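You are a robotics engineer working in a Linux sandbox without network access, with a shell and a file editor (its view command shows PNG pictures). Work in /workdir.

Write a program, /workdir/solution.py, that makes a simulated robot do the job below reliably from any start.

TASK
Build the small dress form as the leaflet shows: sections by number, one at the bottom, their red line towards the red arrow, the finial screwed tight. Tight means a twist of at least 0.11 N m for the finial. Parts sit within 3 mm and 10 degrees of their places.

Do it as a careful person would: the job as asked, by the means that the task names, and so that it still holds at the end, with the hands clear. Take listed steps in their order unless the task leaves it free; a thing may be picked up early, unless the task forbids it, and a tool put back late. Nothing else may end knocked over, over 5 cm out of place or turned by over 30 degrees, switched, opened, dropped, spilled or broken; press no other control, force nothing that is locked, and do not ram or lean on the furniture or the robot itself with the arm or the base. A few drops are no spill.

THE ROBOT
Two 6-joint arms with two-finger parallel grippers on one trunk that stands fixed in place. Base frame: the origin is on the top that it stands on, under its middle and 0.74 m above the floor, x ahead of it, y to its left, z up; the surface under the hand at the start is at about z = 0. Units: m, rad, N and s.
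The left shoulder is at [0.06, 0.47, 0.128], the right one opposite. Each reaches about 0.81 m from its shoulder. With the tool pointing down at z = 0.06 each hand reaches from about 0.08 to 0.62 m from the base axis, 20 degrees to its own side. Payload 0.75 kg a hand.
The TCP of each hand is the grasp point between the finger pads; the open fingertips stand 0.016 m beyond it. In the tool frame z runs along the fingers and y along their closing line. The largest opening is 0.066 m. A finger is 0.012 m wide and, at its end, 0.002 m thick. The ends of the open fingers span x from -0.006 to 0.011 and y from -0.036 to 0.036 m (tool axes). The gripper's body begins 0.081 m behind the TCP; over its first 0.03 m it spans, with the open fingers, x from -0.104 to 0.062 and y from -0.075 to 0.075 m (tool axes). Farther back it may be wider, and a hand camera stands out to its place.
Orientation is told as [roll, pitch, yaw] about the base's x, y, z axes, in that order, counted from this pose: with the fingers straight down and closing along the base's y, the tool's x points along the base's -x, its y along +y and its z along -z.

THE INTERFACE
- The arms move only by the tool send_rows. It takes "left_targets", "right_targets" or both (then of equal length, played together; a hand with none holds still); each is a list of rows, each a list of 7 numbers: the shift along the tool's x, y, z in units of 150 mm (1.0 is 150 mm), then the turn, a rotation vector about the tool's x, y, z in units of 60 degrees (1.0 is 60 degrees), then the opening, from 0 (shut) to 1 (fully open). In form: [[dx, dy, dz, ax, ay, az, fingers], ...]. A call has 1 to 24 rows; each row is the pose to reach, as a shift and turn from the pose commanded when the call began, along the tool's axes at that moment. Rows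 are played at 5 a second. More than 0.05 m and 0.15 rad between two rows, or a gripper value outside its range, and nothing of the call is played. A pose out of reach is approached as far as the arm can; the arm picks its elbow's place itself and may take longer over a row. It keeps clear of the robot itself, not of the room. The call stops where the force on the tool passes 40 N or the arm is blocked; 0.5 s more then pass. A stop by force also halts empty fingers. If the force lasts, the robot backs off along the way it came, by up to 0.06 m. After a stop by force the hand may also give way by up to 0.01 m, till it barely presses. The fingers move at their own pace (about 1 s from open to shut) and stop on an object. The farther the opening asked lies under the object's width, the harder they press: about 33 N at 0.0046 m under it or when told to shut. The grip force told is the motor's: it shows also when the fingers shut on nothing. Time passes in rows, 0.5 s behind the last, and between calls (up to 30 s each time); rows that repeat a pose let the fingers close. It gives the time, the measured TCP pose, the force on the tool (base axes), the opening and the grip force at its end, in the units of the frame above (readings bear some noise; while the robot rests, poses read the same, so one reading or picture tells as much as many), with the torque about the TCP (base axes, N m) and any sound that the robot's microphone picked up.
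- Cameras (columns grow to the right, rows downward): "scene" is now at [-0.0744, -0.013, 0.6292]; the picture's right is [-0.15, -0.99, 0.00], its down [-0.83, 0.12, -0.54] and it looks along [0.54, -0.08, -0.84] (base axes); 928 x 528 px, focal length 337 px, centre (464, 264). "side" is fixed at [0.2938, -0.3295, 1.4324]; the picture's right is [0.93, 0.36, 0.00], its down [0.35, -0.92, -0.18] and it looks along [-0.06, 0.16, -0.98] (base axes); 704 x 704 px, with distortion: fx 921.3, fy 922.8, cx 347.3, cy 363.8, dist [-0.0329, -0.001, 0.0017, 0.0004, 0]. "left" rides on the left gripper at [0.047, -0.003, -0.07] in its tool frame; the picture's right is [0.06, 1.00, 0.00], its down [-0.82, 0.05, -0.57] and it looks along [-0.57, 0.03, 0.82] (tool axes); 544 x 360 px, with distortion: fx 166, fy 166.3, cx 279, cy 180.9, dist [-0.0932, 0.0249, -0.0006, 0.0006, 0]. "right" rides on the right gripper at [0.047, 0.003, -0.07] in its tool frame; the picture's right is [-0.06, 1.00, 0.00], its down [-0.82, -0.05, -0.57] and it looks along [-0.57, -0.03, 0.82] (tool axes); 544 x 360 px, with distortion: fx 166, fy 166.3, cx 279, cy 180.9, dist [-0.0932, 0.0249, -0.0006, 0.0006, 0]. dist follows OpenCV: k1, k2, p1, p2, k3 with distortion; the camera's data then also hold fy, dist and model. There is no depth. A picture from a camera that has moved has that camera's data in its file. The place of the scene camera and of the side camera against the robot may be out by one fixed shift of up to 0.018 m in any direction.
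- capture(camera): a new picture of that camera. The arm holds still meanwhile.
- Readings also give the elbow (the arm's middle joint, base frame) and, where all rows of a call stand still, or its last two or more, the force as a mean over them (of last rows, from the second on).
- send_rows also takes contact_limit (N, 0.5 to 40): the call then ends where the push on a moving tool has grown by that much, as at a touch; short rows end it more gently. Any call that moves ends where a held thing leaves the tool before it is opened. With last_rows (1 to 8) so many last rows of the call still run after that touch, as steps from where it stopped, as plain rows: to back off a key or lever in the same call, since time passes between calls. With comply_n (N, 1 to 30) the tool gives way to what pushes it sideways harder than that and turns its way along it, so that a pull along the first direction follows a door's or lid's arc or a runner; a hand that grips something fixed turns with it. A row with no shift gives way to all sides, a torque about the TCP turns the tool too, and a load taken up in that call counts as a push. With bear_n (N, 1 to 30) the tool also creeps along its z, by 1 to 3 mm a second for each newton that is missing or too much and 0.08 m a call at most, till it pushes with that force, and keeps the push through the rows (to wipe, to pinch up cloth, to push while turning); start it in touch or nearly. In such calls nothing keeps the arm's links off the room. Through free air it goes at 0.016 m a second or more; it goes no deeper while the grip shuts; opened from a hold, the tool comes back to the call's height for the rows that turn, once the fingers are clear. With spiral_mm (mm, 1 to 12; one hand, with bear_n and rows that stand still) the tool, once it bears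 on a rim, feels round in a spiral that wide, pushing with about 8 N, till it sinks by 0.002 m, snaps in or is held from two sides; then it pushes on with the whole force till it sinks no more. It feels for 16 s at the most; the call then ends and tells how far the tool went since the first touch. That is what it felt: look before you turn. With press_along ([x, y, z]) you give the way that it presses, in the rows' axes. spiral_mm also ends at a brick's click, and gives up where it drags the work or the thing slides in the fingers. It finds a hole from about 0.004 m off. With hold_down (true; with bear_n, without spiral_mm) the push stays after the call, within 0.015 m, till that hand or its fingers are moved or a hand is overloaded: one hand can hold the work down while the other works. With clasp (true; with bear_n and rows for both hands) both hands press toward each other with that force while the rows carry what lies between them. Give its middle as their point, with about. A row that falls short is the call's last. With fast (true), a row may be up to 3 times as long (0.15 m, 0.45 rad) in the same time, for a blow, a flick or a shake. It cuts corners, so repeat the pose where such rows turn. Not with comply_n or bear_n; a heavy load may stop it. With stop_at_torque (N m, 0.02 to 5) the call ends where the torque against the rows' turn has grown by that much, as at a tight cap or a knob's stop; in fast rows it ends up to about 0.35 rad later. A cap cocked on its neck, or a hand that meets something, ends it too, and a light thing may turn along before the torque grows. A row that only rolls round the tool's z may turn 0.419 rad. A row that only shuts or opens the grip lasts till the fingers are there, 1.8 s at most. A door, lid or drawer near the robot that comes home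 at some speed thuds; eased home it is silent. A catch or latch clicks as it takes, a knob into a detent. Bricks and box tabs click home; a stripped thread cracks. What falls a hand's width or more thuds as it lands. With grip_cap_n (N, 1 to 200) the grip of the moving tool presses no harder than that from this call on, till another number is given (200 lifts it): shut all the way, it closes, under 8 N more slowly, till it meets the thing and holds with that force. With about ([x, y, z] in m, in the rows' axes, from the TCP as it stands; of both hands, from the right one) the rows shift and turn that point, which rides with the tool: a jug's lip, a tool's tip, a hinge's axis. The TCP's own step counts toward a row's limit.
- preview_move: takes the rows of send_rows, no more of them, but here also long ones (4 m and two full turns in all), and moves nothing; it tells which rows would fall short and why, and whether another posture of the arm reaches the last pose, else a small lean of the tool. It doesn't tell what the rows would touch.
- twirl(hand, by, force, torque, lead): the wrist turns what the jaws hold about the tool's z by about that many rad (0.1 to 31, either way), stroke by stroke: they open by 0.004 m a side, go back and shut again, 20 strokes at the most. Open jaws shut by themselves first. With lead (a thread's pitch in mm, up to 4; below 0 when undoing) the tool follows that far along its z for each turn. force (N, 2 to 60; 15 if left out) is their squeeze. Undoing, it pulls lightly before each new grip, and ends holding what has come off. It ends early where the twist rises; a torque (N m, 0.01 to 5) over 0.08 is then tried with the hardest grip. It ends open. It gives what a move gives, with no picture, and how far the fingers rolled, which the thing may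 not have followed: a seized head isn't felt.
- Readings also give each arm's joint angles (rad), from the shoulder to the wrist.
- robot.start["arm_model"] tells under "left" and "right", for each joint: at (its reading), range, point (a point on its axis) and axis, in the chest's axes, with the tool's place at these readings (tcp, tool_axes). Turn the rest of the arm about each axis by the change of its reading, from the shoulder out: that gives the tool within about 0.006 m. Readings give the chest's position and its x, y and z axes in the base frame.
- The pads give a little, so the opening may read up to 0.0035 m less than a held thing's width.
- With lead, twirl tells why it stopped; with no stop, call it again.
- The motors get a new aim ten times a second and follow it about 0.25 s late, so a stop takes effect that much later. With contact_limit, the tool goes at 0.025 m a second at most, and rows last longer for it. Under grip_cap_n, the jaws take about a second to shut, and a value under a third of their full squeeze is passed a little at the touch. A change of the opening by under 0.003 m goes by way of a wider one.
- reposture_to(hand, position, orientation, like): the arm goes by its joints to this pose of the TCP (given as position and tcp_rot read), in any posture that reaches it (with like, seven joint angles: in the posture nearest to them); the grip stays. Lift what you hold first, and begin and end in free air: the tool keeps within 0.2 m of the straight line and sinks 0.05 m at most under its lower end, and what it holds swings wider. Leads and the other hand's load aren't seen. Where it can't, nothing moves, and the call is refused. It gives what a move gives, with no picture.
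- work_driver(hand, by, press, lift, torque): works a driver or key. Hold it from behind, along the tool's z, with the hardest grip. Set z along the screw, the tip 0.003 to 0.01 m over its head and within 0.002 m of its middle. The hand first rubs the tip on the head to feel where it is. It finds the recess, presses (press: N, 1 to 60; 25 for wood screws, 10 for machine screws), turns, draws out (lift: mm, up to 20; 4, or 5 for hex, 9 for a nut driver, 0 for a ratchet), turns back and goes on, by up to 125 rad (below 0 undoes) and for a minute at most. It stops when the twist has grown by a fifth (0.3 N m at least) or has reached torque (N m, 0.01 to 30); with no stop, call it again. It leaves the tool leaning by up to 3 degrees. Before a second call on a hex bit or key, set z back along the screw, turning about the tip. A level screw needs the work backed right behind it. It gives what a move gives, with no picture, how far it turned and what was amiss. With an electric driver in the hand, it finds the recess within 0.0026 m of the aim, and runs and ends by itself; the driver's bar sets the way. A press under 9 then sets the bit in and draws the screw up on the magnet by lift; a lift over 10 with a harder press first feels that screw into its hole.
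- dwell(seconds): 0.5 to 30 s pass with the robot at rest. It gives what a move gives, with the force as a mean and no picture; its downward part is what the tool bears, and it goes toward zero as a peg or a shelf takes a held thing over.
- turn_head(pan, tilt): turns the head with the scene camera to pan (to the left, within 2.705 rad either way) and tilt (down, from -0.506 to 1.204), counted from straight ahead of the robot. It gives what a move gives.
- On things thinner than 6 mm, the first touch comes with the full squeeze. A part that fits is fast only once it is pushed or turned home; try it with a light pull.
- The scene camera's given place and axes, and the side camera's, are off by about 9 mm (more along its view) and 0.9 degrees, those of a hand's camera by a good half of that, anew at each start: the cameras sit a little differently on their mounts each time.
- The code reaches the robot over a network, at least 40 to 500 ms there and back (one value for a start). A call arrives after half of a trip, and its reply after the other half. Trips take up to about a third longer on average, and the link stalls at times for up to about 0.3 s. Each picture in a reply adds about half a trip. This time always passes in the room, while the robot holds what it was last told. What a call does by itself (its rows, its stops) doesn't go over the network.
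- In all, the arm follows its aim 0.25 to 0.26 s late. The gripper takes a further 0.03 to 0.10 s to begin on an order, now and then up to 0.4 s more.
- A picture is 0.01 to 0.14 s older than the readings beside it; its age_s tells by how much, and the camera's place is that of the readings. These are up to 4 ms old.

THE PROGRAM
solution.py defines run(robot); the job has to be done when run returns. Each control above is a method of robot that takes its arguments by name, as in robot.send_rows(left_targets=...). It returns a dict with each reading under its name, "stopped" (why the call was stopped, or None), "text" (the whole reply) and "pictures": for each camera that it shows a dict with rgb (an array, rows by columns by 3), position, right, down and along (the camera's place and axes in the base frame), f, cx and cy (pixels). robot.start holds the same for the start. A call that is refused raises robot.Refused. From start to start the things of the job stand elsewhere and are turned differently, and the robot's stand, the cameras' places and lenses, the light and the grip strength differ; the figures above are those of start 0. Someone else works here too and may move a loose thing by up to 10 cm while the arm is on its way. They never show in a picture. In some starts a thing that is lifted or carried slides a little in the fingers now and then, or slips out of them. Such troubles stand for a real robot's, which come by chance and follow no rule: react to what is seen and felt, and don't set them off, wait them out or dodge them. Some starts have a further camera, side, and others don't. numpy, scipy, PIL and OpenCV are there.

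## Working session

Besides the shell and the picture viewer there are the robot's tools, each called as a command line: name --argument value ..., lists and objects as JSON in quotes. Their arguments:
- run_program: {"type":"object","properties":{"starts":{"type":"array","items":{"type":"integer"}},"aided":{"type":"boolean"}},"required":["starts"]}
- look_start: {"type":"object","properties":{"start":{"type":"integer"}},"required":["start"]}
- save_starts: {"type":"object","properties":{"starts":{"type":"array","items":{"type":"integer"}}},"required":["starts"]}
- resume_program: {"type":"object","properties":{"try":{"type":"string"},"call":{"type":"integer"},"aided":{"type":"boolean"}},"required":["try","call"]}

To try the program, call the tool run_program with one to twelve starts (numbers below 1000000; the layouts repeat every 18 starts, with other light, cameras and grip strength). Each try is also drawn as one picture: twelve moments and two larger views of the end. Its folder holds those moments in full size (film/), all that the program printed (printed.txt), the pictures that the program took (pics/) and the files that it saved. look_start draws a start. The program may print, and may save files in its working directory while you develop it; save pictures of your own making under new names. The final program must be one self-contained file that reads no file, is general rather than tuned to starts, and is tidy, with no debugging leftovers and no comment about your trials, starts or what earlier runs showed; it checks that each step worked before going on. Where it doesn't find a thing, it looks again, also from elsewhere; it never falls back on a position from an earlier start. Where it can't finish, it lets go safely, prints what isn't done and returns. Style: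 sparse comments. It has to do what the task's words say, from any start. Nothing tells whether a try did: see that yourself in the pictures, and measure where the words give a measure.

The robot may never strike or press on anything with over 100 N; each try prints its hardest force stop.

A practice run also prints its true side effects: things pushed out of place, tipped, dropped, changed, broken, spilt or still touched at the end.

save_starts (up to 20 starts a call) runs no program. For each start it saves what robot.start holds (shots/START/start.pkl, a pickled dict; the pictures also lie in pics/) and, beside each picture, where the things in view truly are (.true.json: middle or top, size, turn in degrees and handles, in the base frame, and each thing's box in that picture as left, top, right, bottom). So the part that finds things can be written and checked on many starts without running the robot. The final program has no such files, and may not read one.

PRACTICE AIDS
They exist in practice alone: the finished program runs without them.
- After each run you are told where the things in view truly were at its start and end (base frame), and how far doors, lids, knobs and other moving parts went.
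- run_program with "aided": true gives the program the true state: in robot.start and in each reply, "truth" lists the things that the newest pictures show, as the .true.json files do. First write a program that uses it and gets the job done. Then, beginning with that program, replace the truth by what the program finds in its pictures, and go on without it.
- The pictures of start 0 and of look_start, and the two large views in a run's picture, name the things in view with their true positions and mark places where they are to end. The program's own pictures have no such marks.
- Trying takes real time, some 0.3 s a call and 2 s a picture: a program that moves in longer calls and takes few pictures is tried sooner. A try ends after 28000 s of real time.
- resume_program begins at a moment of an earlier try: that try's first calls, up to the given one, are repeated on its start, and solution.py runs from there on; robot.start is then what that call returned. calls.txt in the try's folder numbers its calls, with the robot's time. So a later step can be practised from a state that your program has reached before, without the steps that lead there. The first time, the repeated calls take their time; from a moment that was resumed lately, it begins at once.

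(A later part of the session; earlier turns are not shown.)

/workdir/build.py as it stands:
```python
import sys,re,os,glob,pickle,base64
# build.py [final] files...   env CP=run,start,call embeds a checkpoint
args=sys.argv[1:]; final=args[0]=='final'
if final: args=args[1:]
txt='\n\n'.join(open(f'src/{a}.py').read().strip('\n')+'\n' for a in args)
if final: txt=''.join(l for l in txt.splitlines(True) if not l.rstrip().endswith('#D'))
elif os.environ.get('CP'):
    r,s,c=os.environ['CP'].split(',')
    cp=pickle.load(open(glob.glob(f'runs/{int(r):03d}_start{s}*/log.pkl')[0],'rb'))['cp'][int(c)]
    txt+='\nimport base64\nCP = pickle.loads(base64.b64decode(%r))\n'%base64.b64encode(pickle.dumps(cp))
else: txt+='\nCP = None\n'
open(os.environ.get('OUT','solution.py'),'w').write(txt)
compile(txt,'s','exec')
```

View /workdir/v/a203.png

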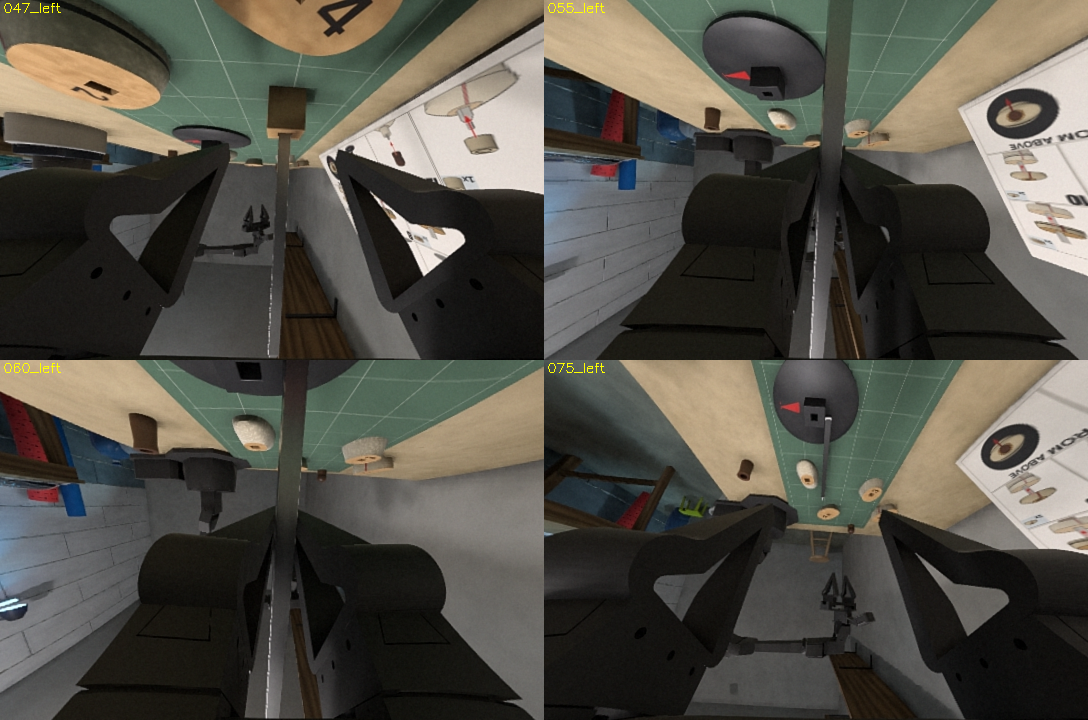

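View /workdir/v/b203.png

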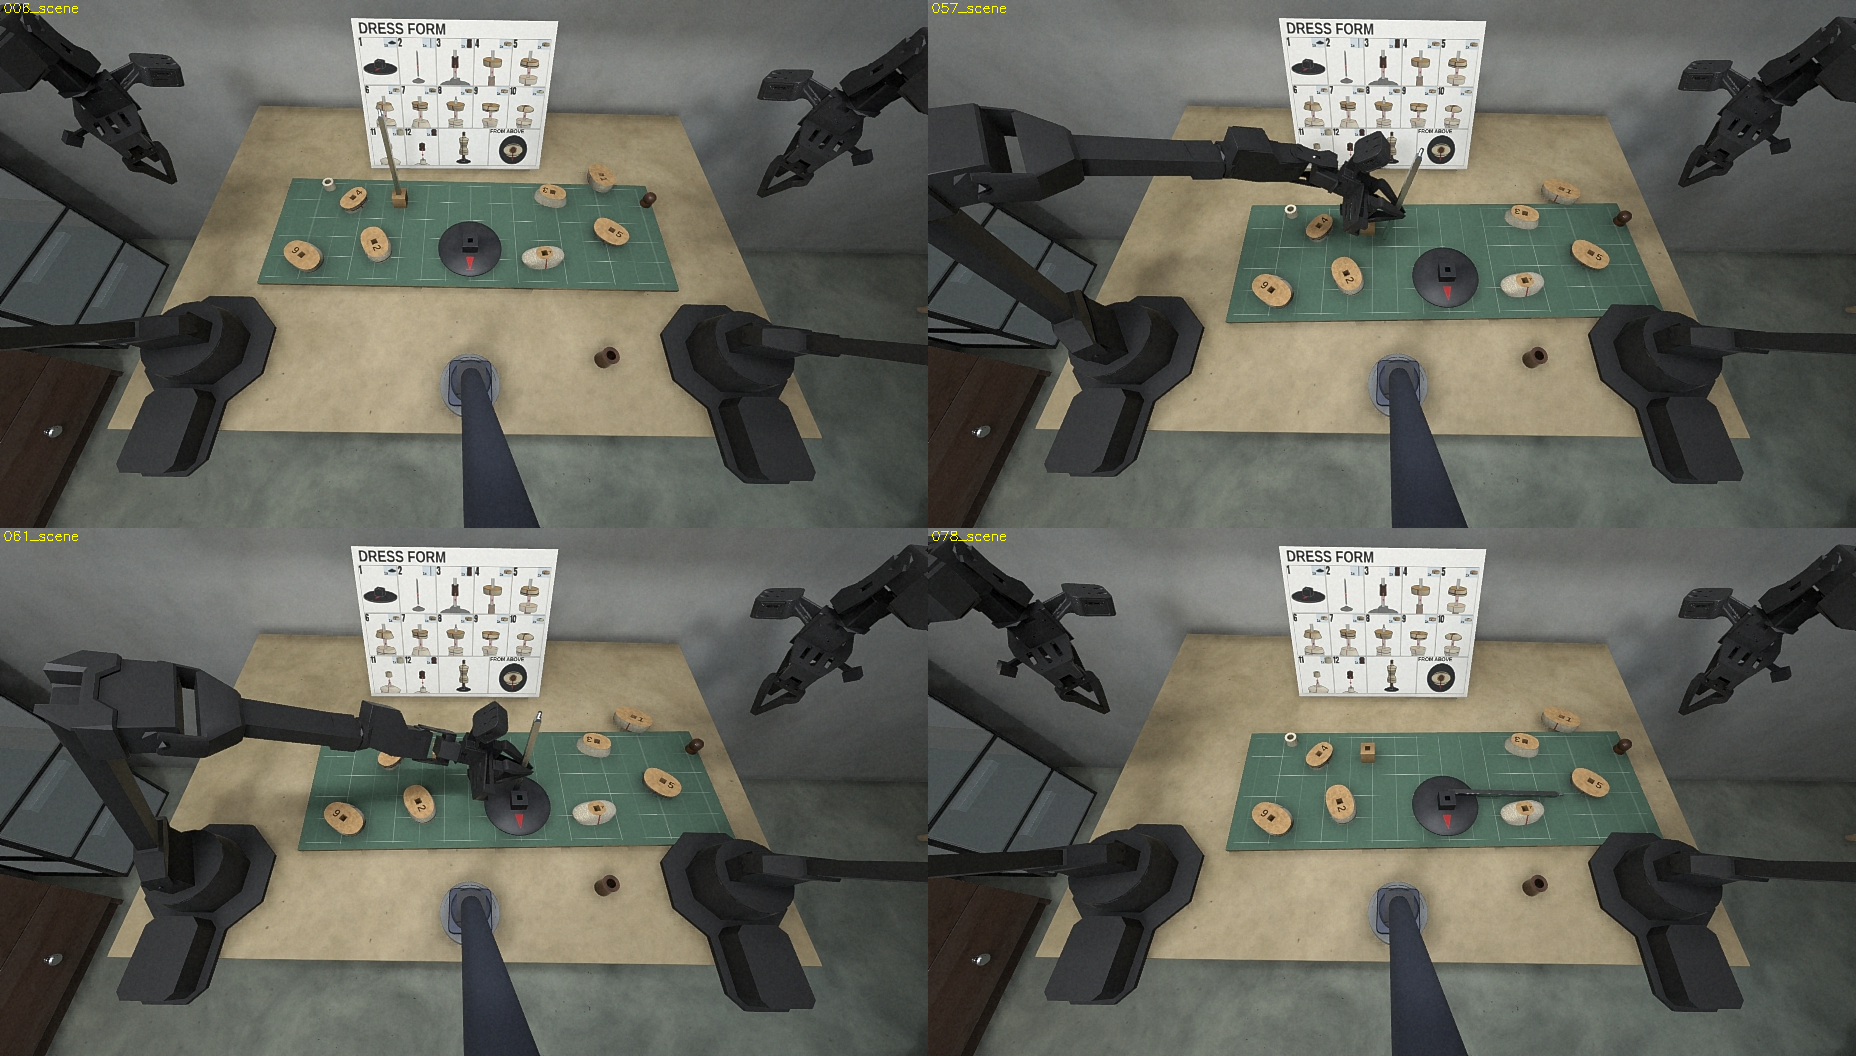

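View /workdir/runs/038_start209/film.png

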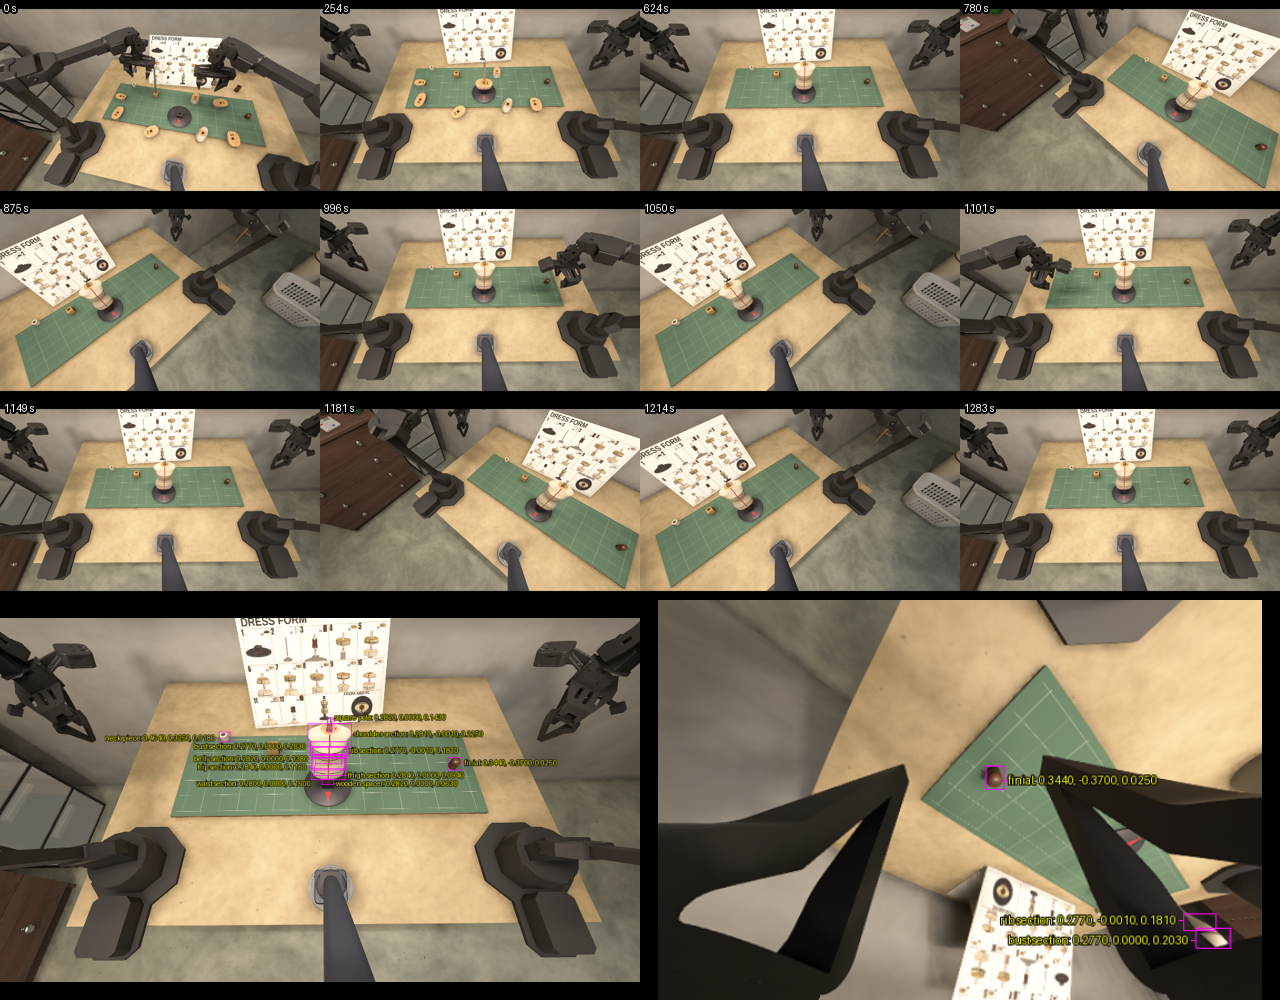

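View /workdir/runs/038_start200/film.png

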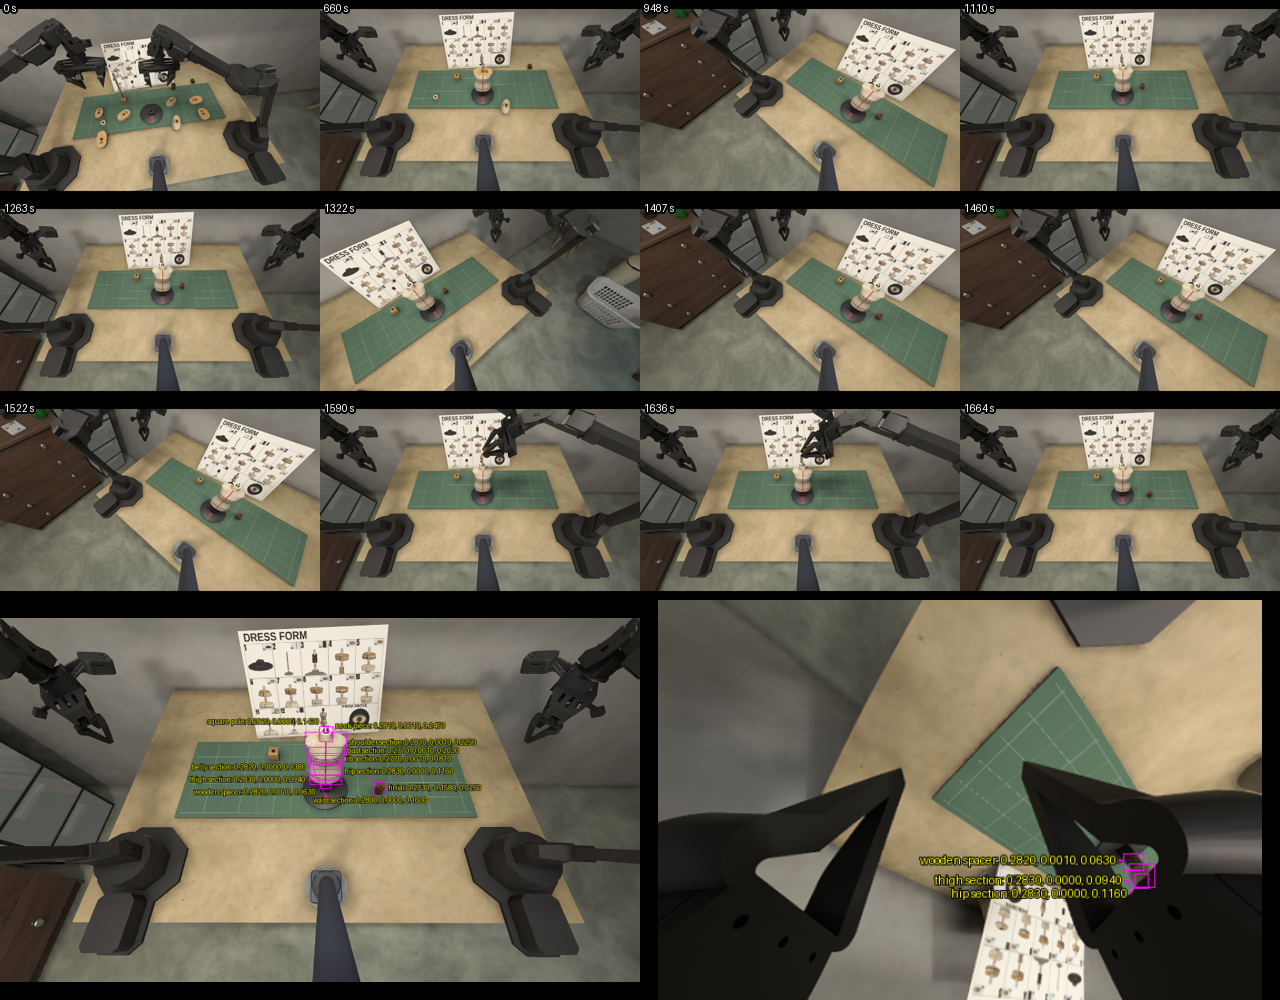

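```bash
cd /workdir && cp solution.py old/final_038.py && python3 build.py base dbg arm kit see plan bench job x0 && cat src/dbg.py src/x0.py && cat g.sh lib.py
```

```text
import pickle, time
LOG = {'views': [], 'moves': []}
TRUTH = {}
CLOCK = [0, 0]
def fmt(d):
    d = np.asarray(d, float)
    return '[' + ' '.join('%.1f' % x for x in d[:3] * 1e3) + (' | ' + ' '.join('%.1f' % x for x in d[3:] / DEG) if len(d) > 3 else '') + ']'
def fp(p):
    return 'None' if p is None else fmt(p.p) + ' yaw %.1f tilt %.1f' % (p.yaw / DEG, p.tilt / DEG)
def note(*a):
    print('%4d %5.0fs v%d' % (CLOCK[1], CLOCK[0], len(LOG['views'])), *a)
def truth(name):
    k = [n for n in TRUTH if name in n]
    if not k: return None
    t = TRUTH[k[0]]; b = TRUTH['dress form kit board']
    W = upright([*b['centre'][:2], 0], (b['yaw'] + 90) * DEG).inv
    P = W @ upright(t['centre'], t['yaw'] * DEG); P.t = t['tilt']
    return P
def ft(name):
    t = truth(name)
    return '' if t is None else '(true %s yaw %.0f tilt %d)' % (fmt(t.p), t.yaw / DEG, t.t)
class Spy:
    def __init__(s, robot):
        s.r = robot; s.start = robot.start; s.Refused = robot.Refused; s.see(robot.start)
    def see(s, r):
        for t in r.get('truth') or []: TRUTH[t['name']] = t
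        if 'clock' in r: CLOCK[0] = r['clock']
    def __getattr__(s, n):
        def f(**k):
            CLOCK[1] += 1
            r = getattr(s.r, n)(**k); s.see(r)
            extra = [l for l in r['text'].split('\n') if not l.startswith(('clock', 'left_', 'right_', 'chest', 'head', 'taken', 'stops so far', 'left joints', 'right joints')) and 'every row is in reach' not in l]
            if extra: note('   >>', n, {a: b for a, b in k.items() if 'targets' not in a}, ' / '.join(extra))
            return r
        return f
def keep_view(name, view, arm=None, fit=None):
    d = dict(name=name, call=CLOCK[1], png=cv2.imencode('.png', view.raw.astype(np.uint8))[1], pose=(view.pose.p, view.pose.R), focal=view.focal, centre=view.centre, dist=view.dist, gains=view.gains, truth=dict(TRUTH),
             fit=fit and (fit[0].p, fit[0].R, fit[1]))
    if arm: d.update(read=(arm.read.p, arm.read.R), aim=(arm.aim.p, arm.aim.R), tcp=(arm.pose.p, arm.pose.R), eye=(arm.eye.p, arm.eye.R), mount=(arm.mount.p, arm.mount.R), gap=arm.gap, force=arm.force, torque=arm.torque, base=(arm.base.p, arm.base.R))
    LOG['views'].append(d)
def keep_move(arm, options):
    LOG['moves'].append(dict(name=arm.name, call=CLOCK[1], t=CLOCK[0], read=(arm.read.p, arm.read.R), aim=(arm.aim.p, arm.aim.R), q=arm.joints(arm.read), qa=arm.joints(arm.aim), force=arm.force, torque=arm.torque, gap=arm.gap, options=options))
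def state(arm, *a):
    note(arm.name, *a, 'at', fmt(arm.pose.p), 'lag', fmt(arm.read - arm.aim), 'F', arm.force, 'T', arm.torque, 'gap %.1f' % (arm.gap * 1e3))
def dump():
    pickle.dump(LOG, open('log.pkl', 'wb'))
TN = {'pole': 'pole', 'spacer': 'spacer', 'neck piece': 'neck', 'finial': 'finial', **{f'section {k + 1}': n for k, n in enumerate('thigh hip belly waist rib bust shoulder'.split())}}
def true_pose(part):
    P = truth(TN[part.name])
    return P and P @ Pose([0, -part.hold[1], 0])

def plain(o, parts):
    if isinstance(o, Pose): return ('Pose', o.p, o.R)
    if isinstance(o, Part): return ('Part', parts.index(o))
    if isinstance(o, (list, tuple)): return ('L' if isinstance(o, list) else 'T', [plain(x, parts) for x in o])
    if isinstance(o, (View, Arm, Spy)): return ('V', None)
    return ('V', o.copy() if isinstance(o, np.ndarray) else o)
def unplain(o, parts):
    if o[0] == 'Pose': return Pose(o[1], o[2])
    if o[0] == 'Part': return parts[o[1]]
    if o[0] in 'LT': return (list if o[0] == 'L' else tuple)(unplain(x, parts) for x in o[1])
    return o[1]
def checkpoint(job, label):
    f = lambda o, skip: {k: plain(v, job.parts) for k, v in vars(o).items() if k not in skip}
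    start = {k: v for k, v in job.robot.start.items() if k != 'pictures'}
    LOG.setdefault('cp', {})[CLOCK[1]] = dict(label=label, job=f(job, ('robot', 'arms', 'parts')), arms=[f(a, ('robot', 'reply')) for a in job.arms], poses=plain([p.pose for p in job.parts], job.parts), truth=dict(TRUTH), clock=list(CLOCK), start=start)
    note('CHECKPOINT', label)
def restore(robot, cp):
    job = Job(robot)
    new = dict(TRUTH); TRUTH.update(cp['truth']); TRUTH.update(new); CLOCK[1] = cp['clock'][1]
    for k, v in cp['job'].items(): setattr(job, k, unplain(v, job.parts))
    for p, pose in zip(job.parts, unplain(cp['poses'], job.parts)): p.pose = pose
    job.arms = []
    for d in cp['arms']:
        a = Arm.__new__(Arm); a.robot = robot
        for k, v in d.items(): setattr(a, k, unplain(v, job.parts))
        job.arms.append(a)
    return job

def fe(part, pose, sign=1):
    T = truth(TN[part.name])
    if pose is None: return 'None'
    if T is None: return fp(pose) if sign > 0 else ''
    d = pose(part.hold * Y) - T.p
    return '<%.1f %.1f %.1f%s t%.0f/%d>' % (*(d * 1e3 * sign), ' y%.0f' % (sign * wrap(pose.yaw - T.yaw) / DEG) if part.digit else '', pose.tilt / DEG, T.t)
def fault(job, where, arm, part): pass
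plain_run = run
def run(robot):
    import traceback
    try: plain_run(robot)
    except Exception: traceback.print_exc(file=__import__('sys').stdout)
    finally: dump(); print(' ' * 2500 + '.')
#!/bin/bash
# g.sh RUN START [from] [to]
grep -v "settle\|look \[\|^ *$" runs/$(printf %03d $1)_start$2/printed.txt | sed -n "/${3:-.}/,/${4:-ZZZZ}/p" | cut -c1-${W:-200}
import pickle,glob,json,os,sys
for _f in os.environ.get('SRC','base dbg arm kit see plan bench job').split(): exec(compile(open(f'/workdir/src/{_f}.py').read(),f'/workdir/src/{_f}.py','exec'))
np.set_printoptions(precision=2,suppress=True,linewidth=200)
class Fake:
    def __init__(s,n=0): s.start=pickle.load(open(f'/workdir/shots/{n}/start.pkl','rb'))
def load(run,start='*'): return pickle.load(open(glob.glob(f'/workdir/runs/{int(run):03d}_start{start}/log.pkl')[0],'rb'))
def view_of(d):
    v=View(dict(rgb=cv2.imdecode(d['png'],1),right=X,down=Y,along=Z,position=Z,f=d['focal'][0],fy=d['focal'][1],cx=d['centre'][0]+.5,cy=d['centre'][1]+.5,dist=d['dist']),d['gains'])
    v.pose=Pose(*d['pose']); v.d=d; v.name=d['name']; TRUTH.clear(); TRUTH.update(d['truth'])
    if 'hidden' in d: v.hidden=cv2.imdecode(d['hidden'],0)>0
    return v
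def save(n,a):
    a=np.clip(a,0,255).astype(np.uint8); cv2.imwrite('/workdir/v/'+n+'.png',np.ascontiguousarray(a[...,::-1]) if a.ndim==3 else a)
def tile(ims,cols):
    ims=[a if a.ndim==3 else np.dstack([a]*3) for a in ims]
    H=max(a.shape[0] for a in ims);W=max(a.shape[1] for a in ims)
    ims=[np.pad(a,((0,H-a.shape[0]),(0,W-a.shape[1]),(0,0))) for a in ims]
    while len(ims)%cols: ims.append(ims[0]*0)
    return np.vstack([np.hstack(ims[i:i+cols]) for i in range(0,len(ims),cols)])
def plane(v,P,ext,res,ticks=0.01):
    a,b=np.meshgrid(np.arange(ext[0],ext[1],res),np.arange(ext[3],ext[2],-res))
    uv=v.project(P(np.stack([a,b,a*0],-1))).astype(np.float32)
    im=np.clip(cv2.remap(v.rgb,uv[...,0],uv[...,1],cv2.INTER_CUBIC),0,255)
    if ticks:
        m=(np.abs(wrap(a,ticks))<res*.99)&(np.abs(wrap(b,ticks))<res*.99); im[m]=[0,255,255]
        im[(np.abs(a)<res*2)&(np.abs(b)<res*2)]=[255,0,0]
    return im
def crop(v,p,r,size=380,gamma=1,pts=None):
    u=v.project(np.array(p,float)); k=size/(2*r)
    im=cv2.warpAffine(v.rgb,np.array([[k,0,size/2-k*u[0]],[0,k,size/2-k*u[1]]]),(size,size),flags=cv2.INTER_CUBIC)
    im=(np.clip(im,0,255)/255)**gamma*255
    if pts is not None:
        for q in (v.project(pts)-u)*k+size/2:
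            if np.abs(q).max()<5000: cv2.circle(im,(int(round(q[0])),int(round(q[1]))),1,(255,0,255),-1)
    return np.ascontiguousarray(im[::-1,::-1]) if v.name!='scene' else im
def job_at(run,start,call):
    cp=load(run,start)['cp'][call]; f=Fake(0); f.start=dict(f.start,**cp['start']); j=restore(f,cp); TRUTH.update(cp['truth']); return j
```

run_program --starts '[200,203,209,212,213,214,215,216,217,218,219,220]' --aided true

```text
start 200: the program ran to its end; ended at 1153 s after 466 calls; force stops 0; side effects: none; picture: runs/039_start200/film.png
truly, at the start (base frame, m): wooden spacer middle [0.455, -0.17, 0.029], turned -73.0 degrees; thigh section middle [0.325, -0.284, 0.02], turned 101.0 degrees; hip section middle [0.292, 0.159, 0.02], turned -56.0 degrees; belly section middle [0.344, -0.133, 0.02], turned -59.0 degrees; waist section middle [0.323, 0.303, 0.02], turned -1.0 degrees; rib section middle [0.225, -0.299, 0.02], turned 14.0 degrees; bust section middle [0.165, 0.272, 0.016], turned -179.0 degrees; shoulder section middle [0.201, -0.133, 0.02], turned 168.0 degrees; neck piece middle [0.258, 0.273, 0.018], turned -90.0 degrees; square pole middle [0.402, 0.16, 0.133], turned -90.0 degrees; finial middle [0.503, -0.323, 0.013], turned 88.0 degrees; form foot middle [0.282, 0.0, 0.026], turned -90.0 degrees; dress form kit board middle [0.332, 0.0, 0.022], turned -90.0 degrees; dress form leaflet middle [0.6, 0.028, 0.133], turned -86.0 degrees
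truly, at the end (base frame, m): wooden spacer middle [0.282, 0.0, 0.063], turned 70.0 degrees; thigh section middle [0.283, 0.0, 0.094], turned -93.0 degrees; hip section middle [0.284, 0.0, 0.116], turned -92.0 degrees; belly section middle [0.282, 0.0, 0.138], turned -94.0 degrees; waist section middle [0.28, 0.0, 0.16], turned -93.0 degrees; rib section middle [0.277, 0.0, 0.181], turned -93.0 degrees; bust section middle [0.277, 0.0, 0.203], turned -94.0 degrees; shoulder section middle [0.281, 0.0, 0.225], turned -94.0 degrees; neck piece middle [0.281, 0.0, 0.245], turned 161.0 degrees; square pole middle [0.282, 0.0, 0.143], turned -93.0 degrees; finial middle [0.282, 0.0, 0.272], turned -50.0 degrees
                                                                                                                                                                                                                                                                                                                                                                                                                                                                                                                                                                                                                                                                                                                                                                                                                                                                                                                                                                                                                                                                                                                                                                                                                                                                                                                                                                                                                                                                                                                                                                                                                                                                                                                                               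                                                                                                                                                                                                                                                                                                                                                                                                                                                                                                                                                                                                                                                                                                                                                                                                                                                   .

start 203: the program ran to its end; ended at 1095 s after 480 calls; force stops 0; side effects: none; picture: runs/039_start203/film.png
truly, at the start (base frame, m): wooden spacer middle [0.052, -0.248, 0.02], turned -120.0 degrees; thigh section middle [0.483, -0.318, 0.018], turned -175.0 degrees; hip section middle [0.283, 0.199, 0.02], turned -153.0 degrees; belly section middle [0.426, -0.191, 0.02], turned 73.0 degrees; waist section middle [0.397, 0.264, 0.02], turned -35.0 degrees; rib section middle [0.32, -0.305, 0.02], turned -130.0 degrees; bust section middle [0.25, 0.342, 0.02], turned 55.0 degrees; shoulder section middle [0.262, -0.155, 0.02], turned -80.0 degrees; neck piece middle [0.446, 0.333, 0.018], turned 32.0 degrees; square pole middle [0.402, 0.16, 0.133], turned -90.0 degrees; finial middle [0.415, -0.415, 0.025], turned 149.0 degrees; form foot middle [0.282, 0.0, 0.026], turned -90.0 degrees; dress form kit board middle [0.332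, 0.0, 0.022], turned -90.0 degrees; dress form leaflet middle [0.614, 0.038, 0.133], turned -89.0 degrees
truly, at the end (base frame, m): wooden spacer middle [0.282, 0.0, 0.063], turned -31.0 degrees; thigh section middle [0.284, 0.0, 0.094], turned -95.0 degrees; hip section middle [0.284, 0.0, 0.116], turned -93.0 degrees; belly section middle [0.282, 0.0, 0.138], turned -94.0 degrees; waist section middle [0.28, 0.0, 0.16], turned -94.0 degrees; rib section middle [0.277, 0.0, 0.181], turned -94.0 degrees; bust section middle [0.277, 0.0, 0.203], turned -94.0 degrees; shoulder section middle [0.281, 0.0, 0.225], turned -94.0 degrees; neck piece middle [0.282, 0.0, 0.245], turned -105.0 degrees; square pole middle [0.282, 0.0, 0.143], turned -93.0 degrees; finial middle [0.281, 0.0, 0.272], turned 131.0 degrees
                                                                                                                                                                                                                                                                                                                                                                                                                                                                                                                                                                                                                                                                                                                                                                                                                                                                                                                                                                                                                                                                                                                                                                                                                                                                                                                                                                                                                                                                                                                                                                                                                                  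                                                                                                                                                                                                                                                                                                                                                                                                                                                                                                                                                                                                                                                                                                                                                                                                                                                                                                                                                                .

start 209: the program ran to its end; ended at 939 s after 462 calls; force stops 0; side effects: none; picture: runs/039_start209/film.png
truly, at the start (base frame, m): wooden spacer middle [0.548, -0.35, 0.02], turned 58.0 degrees; thigh section middle [0.406, -0.227, 0.02], turned -76.0 degrees; hip section middle [0.161, 0.134, 0.016], turned 127.0 degrees; belly section middle [0.421, -0.083, 0.02], turned 170.0 degrees; waist section middle [0.346, 0.371, 0.02], turned -96.0 degrees; rib section middle [0.196, -0.271, 0.02], turned 4.0 degrees; bust section middle [0.233, 0.349, 0.02], turned 167.0 degrees; shoulder section middle [0.198, -0.124, 0.02], turned 155.0 degrees; neck piece middle [0.464, 0.325, 0.018], turned 115.0 degrees; square pole middle [0.402, 0.16, 0.133], turned -90.0 degrees; finial middle [0.344, -0.37, 0.025], turned -19.0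 degrees; form foot middle [0.282, 0.0, 0.026], turned -90.0 degrees; dress form kit board middle [0.332, 0.0, 0.022], turned -90.0 degrees; dress form leaflet middle [0.618, 0.029, 0.133], turned -86.0 degrees
truly, at the end (base frame, m): wooden spacer middle [0.282, 0.0, 0.063], turned 27.0 degrees; thigh section middle [0.284, 0.0, 0.094], turned -90.0 degrees; hip section middle [0.284, 0.0, 0.116], turned -89.0 degrees; belly section middle [0.282, 0.0, 0.138], turned -90.0 degrees; waist section middle [0.281, -0.001, 0.16], turned -90.0 degrees; rib section middle [0.277, 0.0, 0.182], turned -88.0 degrees; bust section middle [0.278, -0.001, 0.204], turned -90.0 degrees; shoulder section middle [0.304, -0.271, 0.02], turned 119.0 degrees; neck piece middle [0.464, 0.325, 0.018], turned 115.0 degrees; square pole middle [0.282, 0.0, 0.143], turned -90.0 degrees; finial middle [0.344, -0.37, 0.025], turned -18.0 degrees
                                                                                                                                                                                                                                                                                                                                                                                                                                                                                                                                                                                                                                                                                                                                                                                                                                                                                                                                                                                                                                                                                                                                                                                                                                                                                                                                                                                                                                                                                                               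                                                                                                                                                                                                                                                                                                                                                                                                                                                                                                                                                                                                                                                                                                                                                                                                                                                                                                                                                                                                                                                                                   .

start 212: the program ran to its end; ended at 1174 s after 476 calls; force stops 0; side effects: none; picture: runs/039_start212/film.png
truly, at the start (base frame, m): wooden spacer middle [0.388, -0.337, 0.029], turned -166.0 degrees; thigh section middle [0.318, -0.227, 0.02], turned -97.0 degrees; hip section middle [0.131, 0.225, 0.018], turned 25.0 degrees; belly section middle [0.323, -0.093, 0.02], turned -28.0 degrees; waist section middle [0.375, 0.393, 0.02], turned 83.0 degrees; rib section middle [0.169, -0.31, 0.02], turned -38.0 degrees; bust section middle [0.185, 0.341, 0.02], turned 4.0 degrees; shoulder section middle [0.152, -0.131, 0.02], turned 123.0 degrees; neck piece middle [0.367, 0.469, 0.018], turned -167.0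 degrees; square pole middle [0.352, 0.21, 0.133], turned -90.0 degrees; finial middle [0.301, -0.444, 0.016], turned -170.0 degrees; form foot middle [0.232, 0.05, 0.026], turned -90.0 degrees; dress form kit board middle [0.282, 0.05, 0.022], turned -90.0 degrees; dress form leaflet middle [0.558, 0.048, 0.133], turned -87.0 degrees
truly, at the end (base frame, m): wooden spacer middle [0.232, 0.05, 0.063], turned 103.0 degrees; thigh section middle [0.234, 0.05, 0.094], turned -93.0 degrees; hip section middle [0.234, 0.05, 0.116], turned -94.0 degrees; belly section middle [0.232, 0.05, 0.138], turned -92.0 degrees; waist section middle [0.23, 0.05, 0.16], turned -93.0 degrees; rib section middle [0.227, 0.05, 0.181], turned -93.0 degrees; bust section middle [0.227, 0.05, 0.203], turned -96.0 degrees; shoulder section middle [0.231, 0.05, 0.225], turned -93.0 degrees; neck piece middle [0.232, 0.049, 0.245], turned 173.0 degrees; square pole middle [0.232, 0.05, 0.143], turned -93.0 degrees; finial middle [0.231, 0.05, 0.272], turned 171.0 degrees
                                                                                                                                                                                                                                                                                                                                                                                                                                                                                                                                                                                                                                                                                                                                                                                                                                                                                                                                                                                                                                                                                                                                                                                                                                                                                                                                                                                 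                                                                                                                                                                                                                                                                                                                                                                                                                                                                                                                                                                                                                                                                                                                                                                                                                                                                                                                                                                                                                                                                                                                                                                                                                 .

start 213: the program ran to its end; ended at 969 s after 437 calls; force stops 0; side effects: none; picture: runs/039_start213/film.png
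truly, at the start (base frame, m): wooden spacer middle [0.25, -0.558, 0.02], turned 175.0 degrees; thigh section middle [0.477, -0.313, 0.019], turned 10.0 degrees; hip section middle [0.332, 0.143, 0.02], turned 178.0 degrees; belly section middle [0.442, -0.148, 0.02], turned -103.0 degrees; waist section middle [0.46, 0.225, 0.02], turned -43.0 degrees; rib section middle [0.292, -0.393, 0.02], turned 126.0 degrees; bust section middle [0.301, 0.277, 0.02], turned -163.0 degrees; shoulder section middle [0.266, -0.244, 0.02], turned -7.0 degrees; neck piece middle [0.154, 0.233, 0.009], turned 25.0 degrees; square pole middle [0.402, 0.11, 0.133], turned -90.0 degrees; finial middle [0.416, -0.44, 0.025], turned -94.0 degrees; form foot middle [0.282, -0.05, 0.026], turned -90.0 degrees; dress form kit board middle [0.332, -0.05, 0.022], turned -90.0 degrees; dress form leaflet middle [0.601, -0.045, 0.133], turned -92.0 degrees
truly, at the end (base frame, m): wooden spacer middle [0.282, -0.049, 0.063], turned -174.0 degrees; thigh section middle [0.284, -0.05, 0.094], turned -93.0 degrees; hip section middle [0.283, -0.05, 0.116], turned -94.0 degrees; belly section middle [0.282, -0.05, 0.138], turned -94.0 degrees; waist section middle [0.28, -0.05, 0.16], turned -94.0 degrees; rib section middle [0.277, -0.05, 0.181], turned -92.0 degrees; bust section middle [0.277, -0.05, 0.203], turned -95.0 degrees; shoulder section middle [0.281, -0.05, 0.225], turned -92.0 degrees; neck piece middle [0.281, -0.05, 0.245], turned 67.0 degrees; square pole middle [0.282, -0.05, 0.143], turned -93.0 degrees; finial middle [0.281, -0.05, 0.272], turned 84.0 degrees
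                                                                                                                                                                                                                                                                                                                                                                                                                                                                                                                                                                                                                                                                                                                                                                                                                                                                                                                                                                                                                                                                                                                                                                                                                                                                                                                                                                                                                                                                                                                                                                                                                                                                                                                                                                                                                                                                                                                                                                                                                                                                                                                                                                                                                                                                                                                                                                                                                                                                                                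                                                                                                  .

start 214: the program ran to its end; ended at 1101 s after 479 calls; force stops 0; side effects: none; picture: runs/039_start214/film.png
truly, at the start (base frame, m): wooden spacer middle [0.269, -0.39, 0.029], turned 38.0 degrees; thigh section middle [0.421, -0.294, 0.02], turned -103.0 degrees; hip section middle [0.239, 0.194, 0.02], turned 60.0 degrees; belly section middle [0.359, -0.122, 0.02], turned -98.0 degrees; waist section middle [0.406, 0.277, 0.02], turned -91.0 degrees; rib section middle [0.179, -0.354, 0.02], turned 24.0 degrees; bust section middle [0.185, 0.309, 0.02], turned 172.0 degrees; shoulder section middle [0.239, -0.16, 0.02], turned -53.0 degrees; neck piece middle [0.431, 0.346, 0.014], turned 154.0 degrees; square pole middle [0.352, 0.16, 0.133], turned -90.0 degrees; finial middle [0.315, -0.527, 0.016], turned 13.0 degrees; dress form kit board middle [0.282, 0.0, 0.022], turned -90.0 degrees; form foot middle [0.232, 0.0, 0.026], turned -90.0 degrees; dress form leaflet middle [0.55, -0.001, 0.133], turned -91.0 degrees
truly, at the end (base frame, m): wooden spacer middle [0.232, 0.0, 0.063], turned -161.0 degrees; thigh section middle [0.234, 0.0, 0.094], turned -93.0 degrees; hip section middle [0.233, 0.0, 0.116], turned -94.0 degrees; belly section middle [0.232, 0.0, 0.138], turned -93.0 degrees; waist section middle [0.23, 0.0, 0.16], turned -94.0 degrees; rib section middle [0.227, 0.0, 0.181], turned -91.0 degrees; bust section middle [0.227, 0.0, 0.203], turned -94.0 degrees; shoulder section middle [0.231, 0.0, 0.225], turned -92.0 degrees; neck piece middle [0.231, 0.0, 0.245], turned -36.0 degrees; square pole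 middle [0.232, 0.0, 0.143], turned -93.0 degrees; finial middle [0.231, 0.0, 0.272], turned 17.0 degrees
                                                                                                                                                                                                                                                                                                                                                                                                                                                                                                                                                                                                                                                                                                                                                                                                                                                                                                                                                                                                                                                                                                                                                                                                                                                                                                                                                                                                                                                                                                                                                                                                                                                                                                                                                                                                                                                                                                                                                                                                                                                                                                                                                                                                                                                                                                                                                                                      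                                                                                                                                                                                                            .

start 215: the program ran to its end; ended at 1204 s after 491 calls; force stops 0; side effects: none; picture: runs/039_start215/film.png
truly, at the start (base frame, m): wooden spacer middle [0.17, -0.377, 0.029], turned -90.0 degrees; thigh section middle [0.299, -0.224, 0.02], turned -17.0 degrees; hip section middle [0.24, 0.14, 0.02], turned 148.0 degrees; belly section middle [0.368, -0.089, 0.02], turned 129.0 degrees; waist section middle [0.26, 0.246, 0.02], turned 169.0 degrees; rib section middle [0.155, -0.297, 0.02], turned -51.0 degrees; bust section middle [0.145, 0.273, 0.02], turned -37.0 degrees; shoulder section middle [0.13, -0.147, 0.018], turned -44.0 degrees; neck piece middle [0.115, 0.103, 0.009], turned 179.0 degrees; square pole middle [0.352, 0.16, 0.133], turned -90.0 degrees; finial middle [0.362, -0.347, 0.025], turned 108.0 degrees; dress form kit board middle [0.282, 0.0, 0.022], turned -90.0 degrees; form foot middle [0.232, 0.0, 0.026], turned -90.0 degrees; dress form leaflet middle [0.567, -0.006, 0.133], turned -86.0 degrees
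truly, at the end (base frame, m): wooden spacer middle [0.233, 0.0, 0.063], turned 74.0 degrees; thigh section middle [0.233, 0.0, 0.094], turned -93.0 degrees; hip section middle [0.234, 0.0, 0.116], turned -94.0 degrees; belly section middle [0.232, 0.0, 0.138], turned -94.0 degrees; waist section middle [0.23, 0.0, 0.16], turned -94.0 degrees; rib section middle [0.227, 0.0, 0.181], turned -94.0 degrees; bust section middle [0.227, 0.0, 0.203], turned -95.0 degrees; shoulder section middle [0.231, 0.0, 0.225], turned -93.0 degrees; neck piece middle [0.231, 0.0, 0.245], turned -121.0 degrees; square pole middle [0.232, 0.0, 0.143], turned -93.0 degrees; finial middle [0.231, 0.0, 0.272], turned 75.0 degrees
                                                                                                                                                                                                                                                                                                                                                                                                                                                                                                                                                                                                                                                                                                                                                                                                                                                                                                                                                                                                                                                                                                                                                                                                                                                                                                                                                                                                                                                                                                                                                                                                                                                                                                                                               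                                                                                                                                                                                                                                                                                                                                                                                                                                                                                                                                                                                                                                                                                                                                                                                                                                                   .

start 216: the program ran to its end; ended at 1086 s after 461 calls; force stops 0; side effects: none; picture: runs/039_start216/film.png
truly, at the start (base frame, m): wooden spacer middle [0.147, -0.269, 0.02], turned -94.0 degrees; thigh section middle [0.353, -0.309, 0.02], turned -165.0 degrees; hip section middle [0.188, 0.165, 0.019], turned -109.0 degrees; belly section middle [0.392, -0.155, 0.02], turned -165.0 degrees; waist section middle [0.438, 0.346, 0.02], turned 123.0 degrees; rib section middle [0.228, -0.353, 0.02], turned -130.0 degrees; bust section middle [0.333, 0.217, 0.02], turned 100.0 degrees; shoulder section middle [0.217, -0.165, 0.02], turned 132.0 degrees; neck piece middle [0.46, 0.145, 0.018], turned -14.0 degrees; square pole middle [0.402, 0.16, 0.133], turned -90.0 degrees; finial middle [0.221, -0.479, 0.016], turned 179.0 degrees; form foot middle [0.282, 0.0, 0.026], turned -90.0 degrees; dress form kit board middle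 [0.332, 0.0, 0.022], turned -90.0 degrees; dress form leaflet middle [0.616, 0.04, 0.133], turned -86.0 degrees
truly, at the end (base frame, m): wooden spacer middle [0.283, 0.0, 0.063], turned -175.0 degrees; thigh section middle [0.284, 0.0, 0.094], turned -93.0 degrees; hip section middle [0.284, 0.0, 0.116], turned -94.0 degrees; belly section middle [0.282, 0.0, 0.138], turned -94.0 degrees; waist section middle [0.28, 0.0, 0.16], turned -94.0 degrees; rib section middle [0.277, 0.0, 0.181], turned -92.0 degrees; bust section middle [0.277, 0.0, 0.203], turned -94.0 degrees; shoulder section middle [0.281, 0.0, 0.225], turned -93.0 degrees; neck piece middle [0.282, 0.0, 0.245], turned -19.0 degrees; square pole middle [0.282, 0.0, 0.143], turned -93.0 degrees; finial middle [0.282, 0.0, 0.272], turned 11.0 degrees
                                                                                                                                                                                                                                                                                                                                                                                                                                                                                                                                                                                                                                                                                                                                                                                                                                                                                                                                                                                                                                                                                                                                                                                                                                                                                                                                                                                                                                                                                                                                                                                                                             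                                                                                                                                                                                                                                                                                                                                                                                                                                                                                                                                                                                                                                                                                                                                                                                                                                                                                                                                                                     .

start 217: the program ran to its end; ended at 1190 s after 547 calls; force stops 0; side effects: none; picture: runs/039_start217/film.png
truly, at the start (base frame, m): wooden spacer middle [0.449, -0.227, 0.015], turned 92.0 degrees; thigh section middle [0.297, -0.267, 0.02], turned 78.0 degrees; hip section middle [0.242, 0.19, 0.02], turned -36.0 degrees; belly section middle [0.301, -0.154, 0.02], turned -121.0 degrees; waist section middle [0.322, 0.301, 0.02], turned 179.0 degrees; rib section middle [0.138, -0.234, 0.019], turned -145.0 degrees; bust section middle [0.136, 0.314, 0.019], turned 145.0 degrees; shoulder section middle [0.163, -0.117, 0.02], turned 139.0 degrees; neck piece middle [0.264, 0.357, 0.018], turned -175.0 degrees; square pole middle [0.352, 0.21, 0.133], turned -90.0 degrees; finial middle [0.373, -0.379, 0.025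], turned -52.0 degrees; dress form kit board middle [0.282, 0.05, 0.022], turned -90.0 degrees; form foot middle [0.232, 0.05, 0.026], turned -90.0 degrees; dress form leaflet middle [0.565, 0.159, 0.133], turned -92.0 degrees
truly, at the end (base frame, m): wooden spacer middle [0.232, 0.05, 0.063], turned 141.0 degrees; thigh section middle [0.234, 0.05, 0.094], turned -92.0 degrees; hip section middle [0.234, 0.05, 0.116], turned -92.0 degrees; belly section middle [0.233, 0.05, 0.138], turned -92.0 degrees; waist section middle [0.23, 0.05, 0.16], turned -92.0 degrees; rib section middle [0.228, 0.05, 0.181], turned -92.0 degrees; bust section middle [0.228, 0.05, 0.203], turned -92.0 degrees; shoulder section middle [0.232, 0.05, 0.225], turned -91.0 degrees; neck piece middle [0.232, 0.05, 0.245], turned -178.0 degrees; square pole middle [0.232, 0.05, 0.143], turned -90.0 degrees; finial middle [0.232, 0.05, 0.272], turned 112.0 degrees
                                                                                                                                                                                                                                                                                                                                                                                                                                                                                                                                                                                                                                                                                                                                                                                                                                                                                                                                                                                                                                                                                                                                                                                                                                                                                                                                                                                                                                                                                              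                                                                                                                                                                                                                                                                                                                                                                                                                                                                                                                                                                                                                                                                                                                                                                                                                                                                                                                                                                                                                                                                                                    .

start 218: the program ran to its end; ended at 1108 s after 458 calls; force stops 0; side effects: none; picture: runs/039_start218/film.png
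truly, at the start (base frame, m): wooden spacer middle [0.455, -0.17, 0.029], turned -73.0 degrees; thigh section middle [0.325, -0.284, 0.02], turned 101.0 degrees; hip section middle [0.292, 0.159, 0.02], turned -56.0 degrees; belly section middle [0.344, -0.133, 0.02], turned -60.0 degrees; waist section middle [0.323, 0.303, 0.02], turned -1.0 degrees; rib section middle [0.225, -0.3, 0.02], turned 14.0 degrees; bust section middle [0.166, 0.272, 0.016], turned -179.0 degrees; shoulder section middle [0.201, -0.134, 0.02], turned 168.0 degrees; neck piece middle [0.258, 0.273, 0.018], turned -90.0 degrees; square pole middle [0.402, 0.16, 0.133], turned -90.0 degrees; finial middle [0.503, -0.324, 0.013], turned 88.0 degrees; form foot middle [0.282, 0.0, 0.026], turned -90.0 degrees; dress form kit board middle [0.332, 0.0, 0.022], turned -90.0 degrees; dress form leaflet middle [0.6, 0.028, 0.133], turned -86.0 degrees
truly, at the end (base frame, m): wooden spacer middle [0.282, 0.0, 0.063], turned 88.0 degrees; thigh section middle [0.284, 0.0, 0.094], turned -93.0 degrees; hip section middle [0.284, 0.0, 0.116], turned -94.0 degrees; belly section middle [0.282, 0.0, 0.138], turned -94.0 degrees; waist section middle [0.28, 0.0, 0.16], turned -94.0 degrees; rib section middle [0.277, 0.001, 0.181], turned -93.0 degrees; bust section middle [0.277, 0.0, 0.203], turned -95.0 degrees; shoulder section middle [0.281, 0.0, 0.225], turned -93.0 degrees; neck piece middle [0.281, 0.0, 0.245], turned -63.0 degrees; square pole middle [0.282, 0.0, 0.143], turned -93.0 degrees; finial middle [0.282, 0.0, 0.272], turned 117.0 degrees
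                                                                                                                                                                                                                                                                                                                                                                                                                                                                                                                                                                                                                                                                                                                                                                                                                                                                                                                                                                                                                                                                                                                                                                                                                                                                                                                                                                                                                                                                                                                                                                                                                                                                                                                                                                                                                                                                                                                                                                                                                                                                                                                                                                                                                                                                                                                                                                                                                                                                                                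                                                                                                  .

start 219: the program ran to its end; ended at 1035 s after 461 calls; force stops 0; side effects: none; picture: runs/039_start219/film.png
truly, at the start (base frame, m): wooden spacer middle [0.345, -0.291, 0.029], turned -141.0 degrees; thigh section middle [0.381, -0.203, 0.02], turned 120.0 degrees; hip section middle [0.307, 0.157, 0.02], turned -131.0 degrees; belly section middle [0.437, -0.092, 0.02], turned 69.0 degrees; waist section middle [0.483, 0.302, 0.018], turned -175.0 degrees; rib section middle [0.238, -0.262, 0.02], turned -164.0 degrees; bust section middle [0.242, 0.327, 0.02], turned 26.0 degrees; shoulder section middle [0.255, -0.163, 0.02], turned -38.0 degrees; neck piece middle [0.167, 0.031, 0.009], turned 3.0 degrees; square pole middle [0.402, 0.16, 0.133], turned -90.0 degrees; finial middle [0.412, -0.455, 0.014], turned 0.0 degrees; form foot middle [0.282, 0.0, 0.026], turned -90.0 degrees; dress form kit board middle [0.332, 0.0, 0.022], turned -90.0 degrees; dress form leaflet middle [0.606, -0.072, 0.133], turned -91.0 degrees
truly, at the end (base frame, m): wooden spacer middle [0.282, 0.0, 0.063], turned 174.0 degrees; thigh section middle [0.284, 0.0, 0.094], turned -93.0 degrees; hip section middle [0.284, 0.0, 0.116], turned -93.0 degrees; belly section middle [0.282, 0.0, 0.138], turned -93.0 degrees; waist section middle [0.28, 0.0, 0.16], turned -93.0 degrees; rib section middle [0.277, 0.001, 0.181], turned -93.0 degrees; bust section middle [0.277, 0.0, 0.203], turned -93.0 degrees; shoulder section middle [0.281, 0.0, 0.225], turned -93.0 degrees; neck piece middle [0.282, 0.0, 0.245], turned -59.0 degrees; square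 pole middle [0.282, 0.0, 0.143], turned -93.0 degrees; finial middle [0.282, 0.0, 0.272], turned 119.0 degrees
                                                                                                                                                                                                                                                                                                                                                                                                                                                                                                                                                                                                                                                                                                                                                                                                                                                                                                                                                                                                                                                                                                                                                                                                                                                                                                                                                                                                                                                                                                                                                                                                                                                                                                                                                                                                                                                                                                                                                                                                                                                                                                                                                                                                                                                                                                                                                                                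                                                                                                                                                                                                                  .

start 220: the program ran to its end; ended at 1009 s after 425 calls; force stops 0; side effects: none; picture: runs/039_start220/film.png
truly, at the start (base frame, m): wooden spacer middle [0.25, -0.413, 0.029], turned -22.0 degrees; thigh section middle [0.391, -0.229, 0.02], turned -99.0 degrees; hip section middle [0.242, 0.184, 0.02], turned 10.0 degrees; belly section middle [0.403, -0.038, 0.02], turned -68.0 degrees; waist section middle [0.386, 0.248, 0.02], turned -96.0 degrees; rib section middle [0.254, -0.277, 0.02], turned 22.0 degrees; bust section middle [0.347, 0.39, 0.02], turned 21.0 degrees; shoulder section middle [0.22, -0.163, 0.02], turned 154.0 degrees; neck piece middle [0.43, 0.387, 0.018], turned -21.0 degrees; square pole middle [0.402, 0.16, 0.133], turned -90.0 degrees; finial middle [0.493, -0.321, 0.014], turned 90.0 degrees; form foot middle [0.282, 0.0, 0.026], turned -90.0 degrees; dress form kit board middle [0.332, 0.0, 0.022], turned -90.0 degrees; dress form leaflet middle [0.607, -0.019, 0.133], turned -94.0 degrees
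truly, at the end (base frame, m): wooden spacer middle [0.282, 0.0, 0.063], turned -39.0 degrees; thigh section middle [0.284, 0.0, 0.094], turned -93.0 degrees; hip section middle [0.284, 0.0, 0.116], turned -94.0 degrees; belly section middle [0.282, 0.0, 0.138], turned -93.0 degrees; waist section middle [0.281, 0.0, 0.16], turned -94.0 degrees; rib section middle [0.277, 0.0, 0.181], turned -92.0 degrees; bust section middle [0.278, 0.0, 0.203], turned -94.0 degrees; shoulder section middle [0.281, 0.0, 0.225], turned -93.0 degrees; neck piece middle [0.282, 0.0, 0.245], turned -38.0 degrees; square pole middle [0.282, 0.0, 0.143], turned -93.0 degrees; finial middle [0.282, 0.0, 0.272], turned 117.0 degrees
                                                                                                                                                                                                                                                                                                                                                                                                                                                                                                                                                                                                                                                                                                                                                                                                                                                                                                                                                                                                                                                                                                                                                                                                                                                                                                                                                                                                                                                                                                                                                                                                                                                                                                                                             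                                                                                                                                                                                                                                                                                                                                                                                                                                                                                                                                                                                                                                                                                                                                                                                                                                                     .
```

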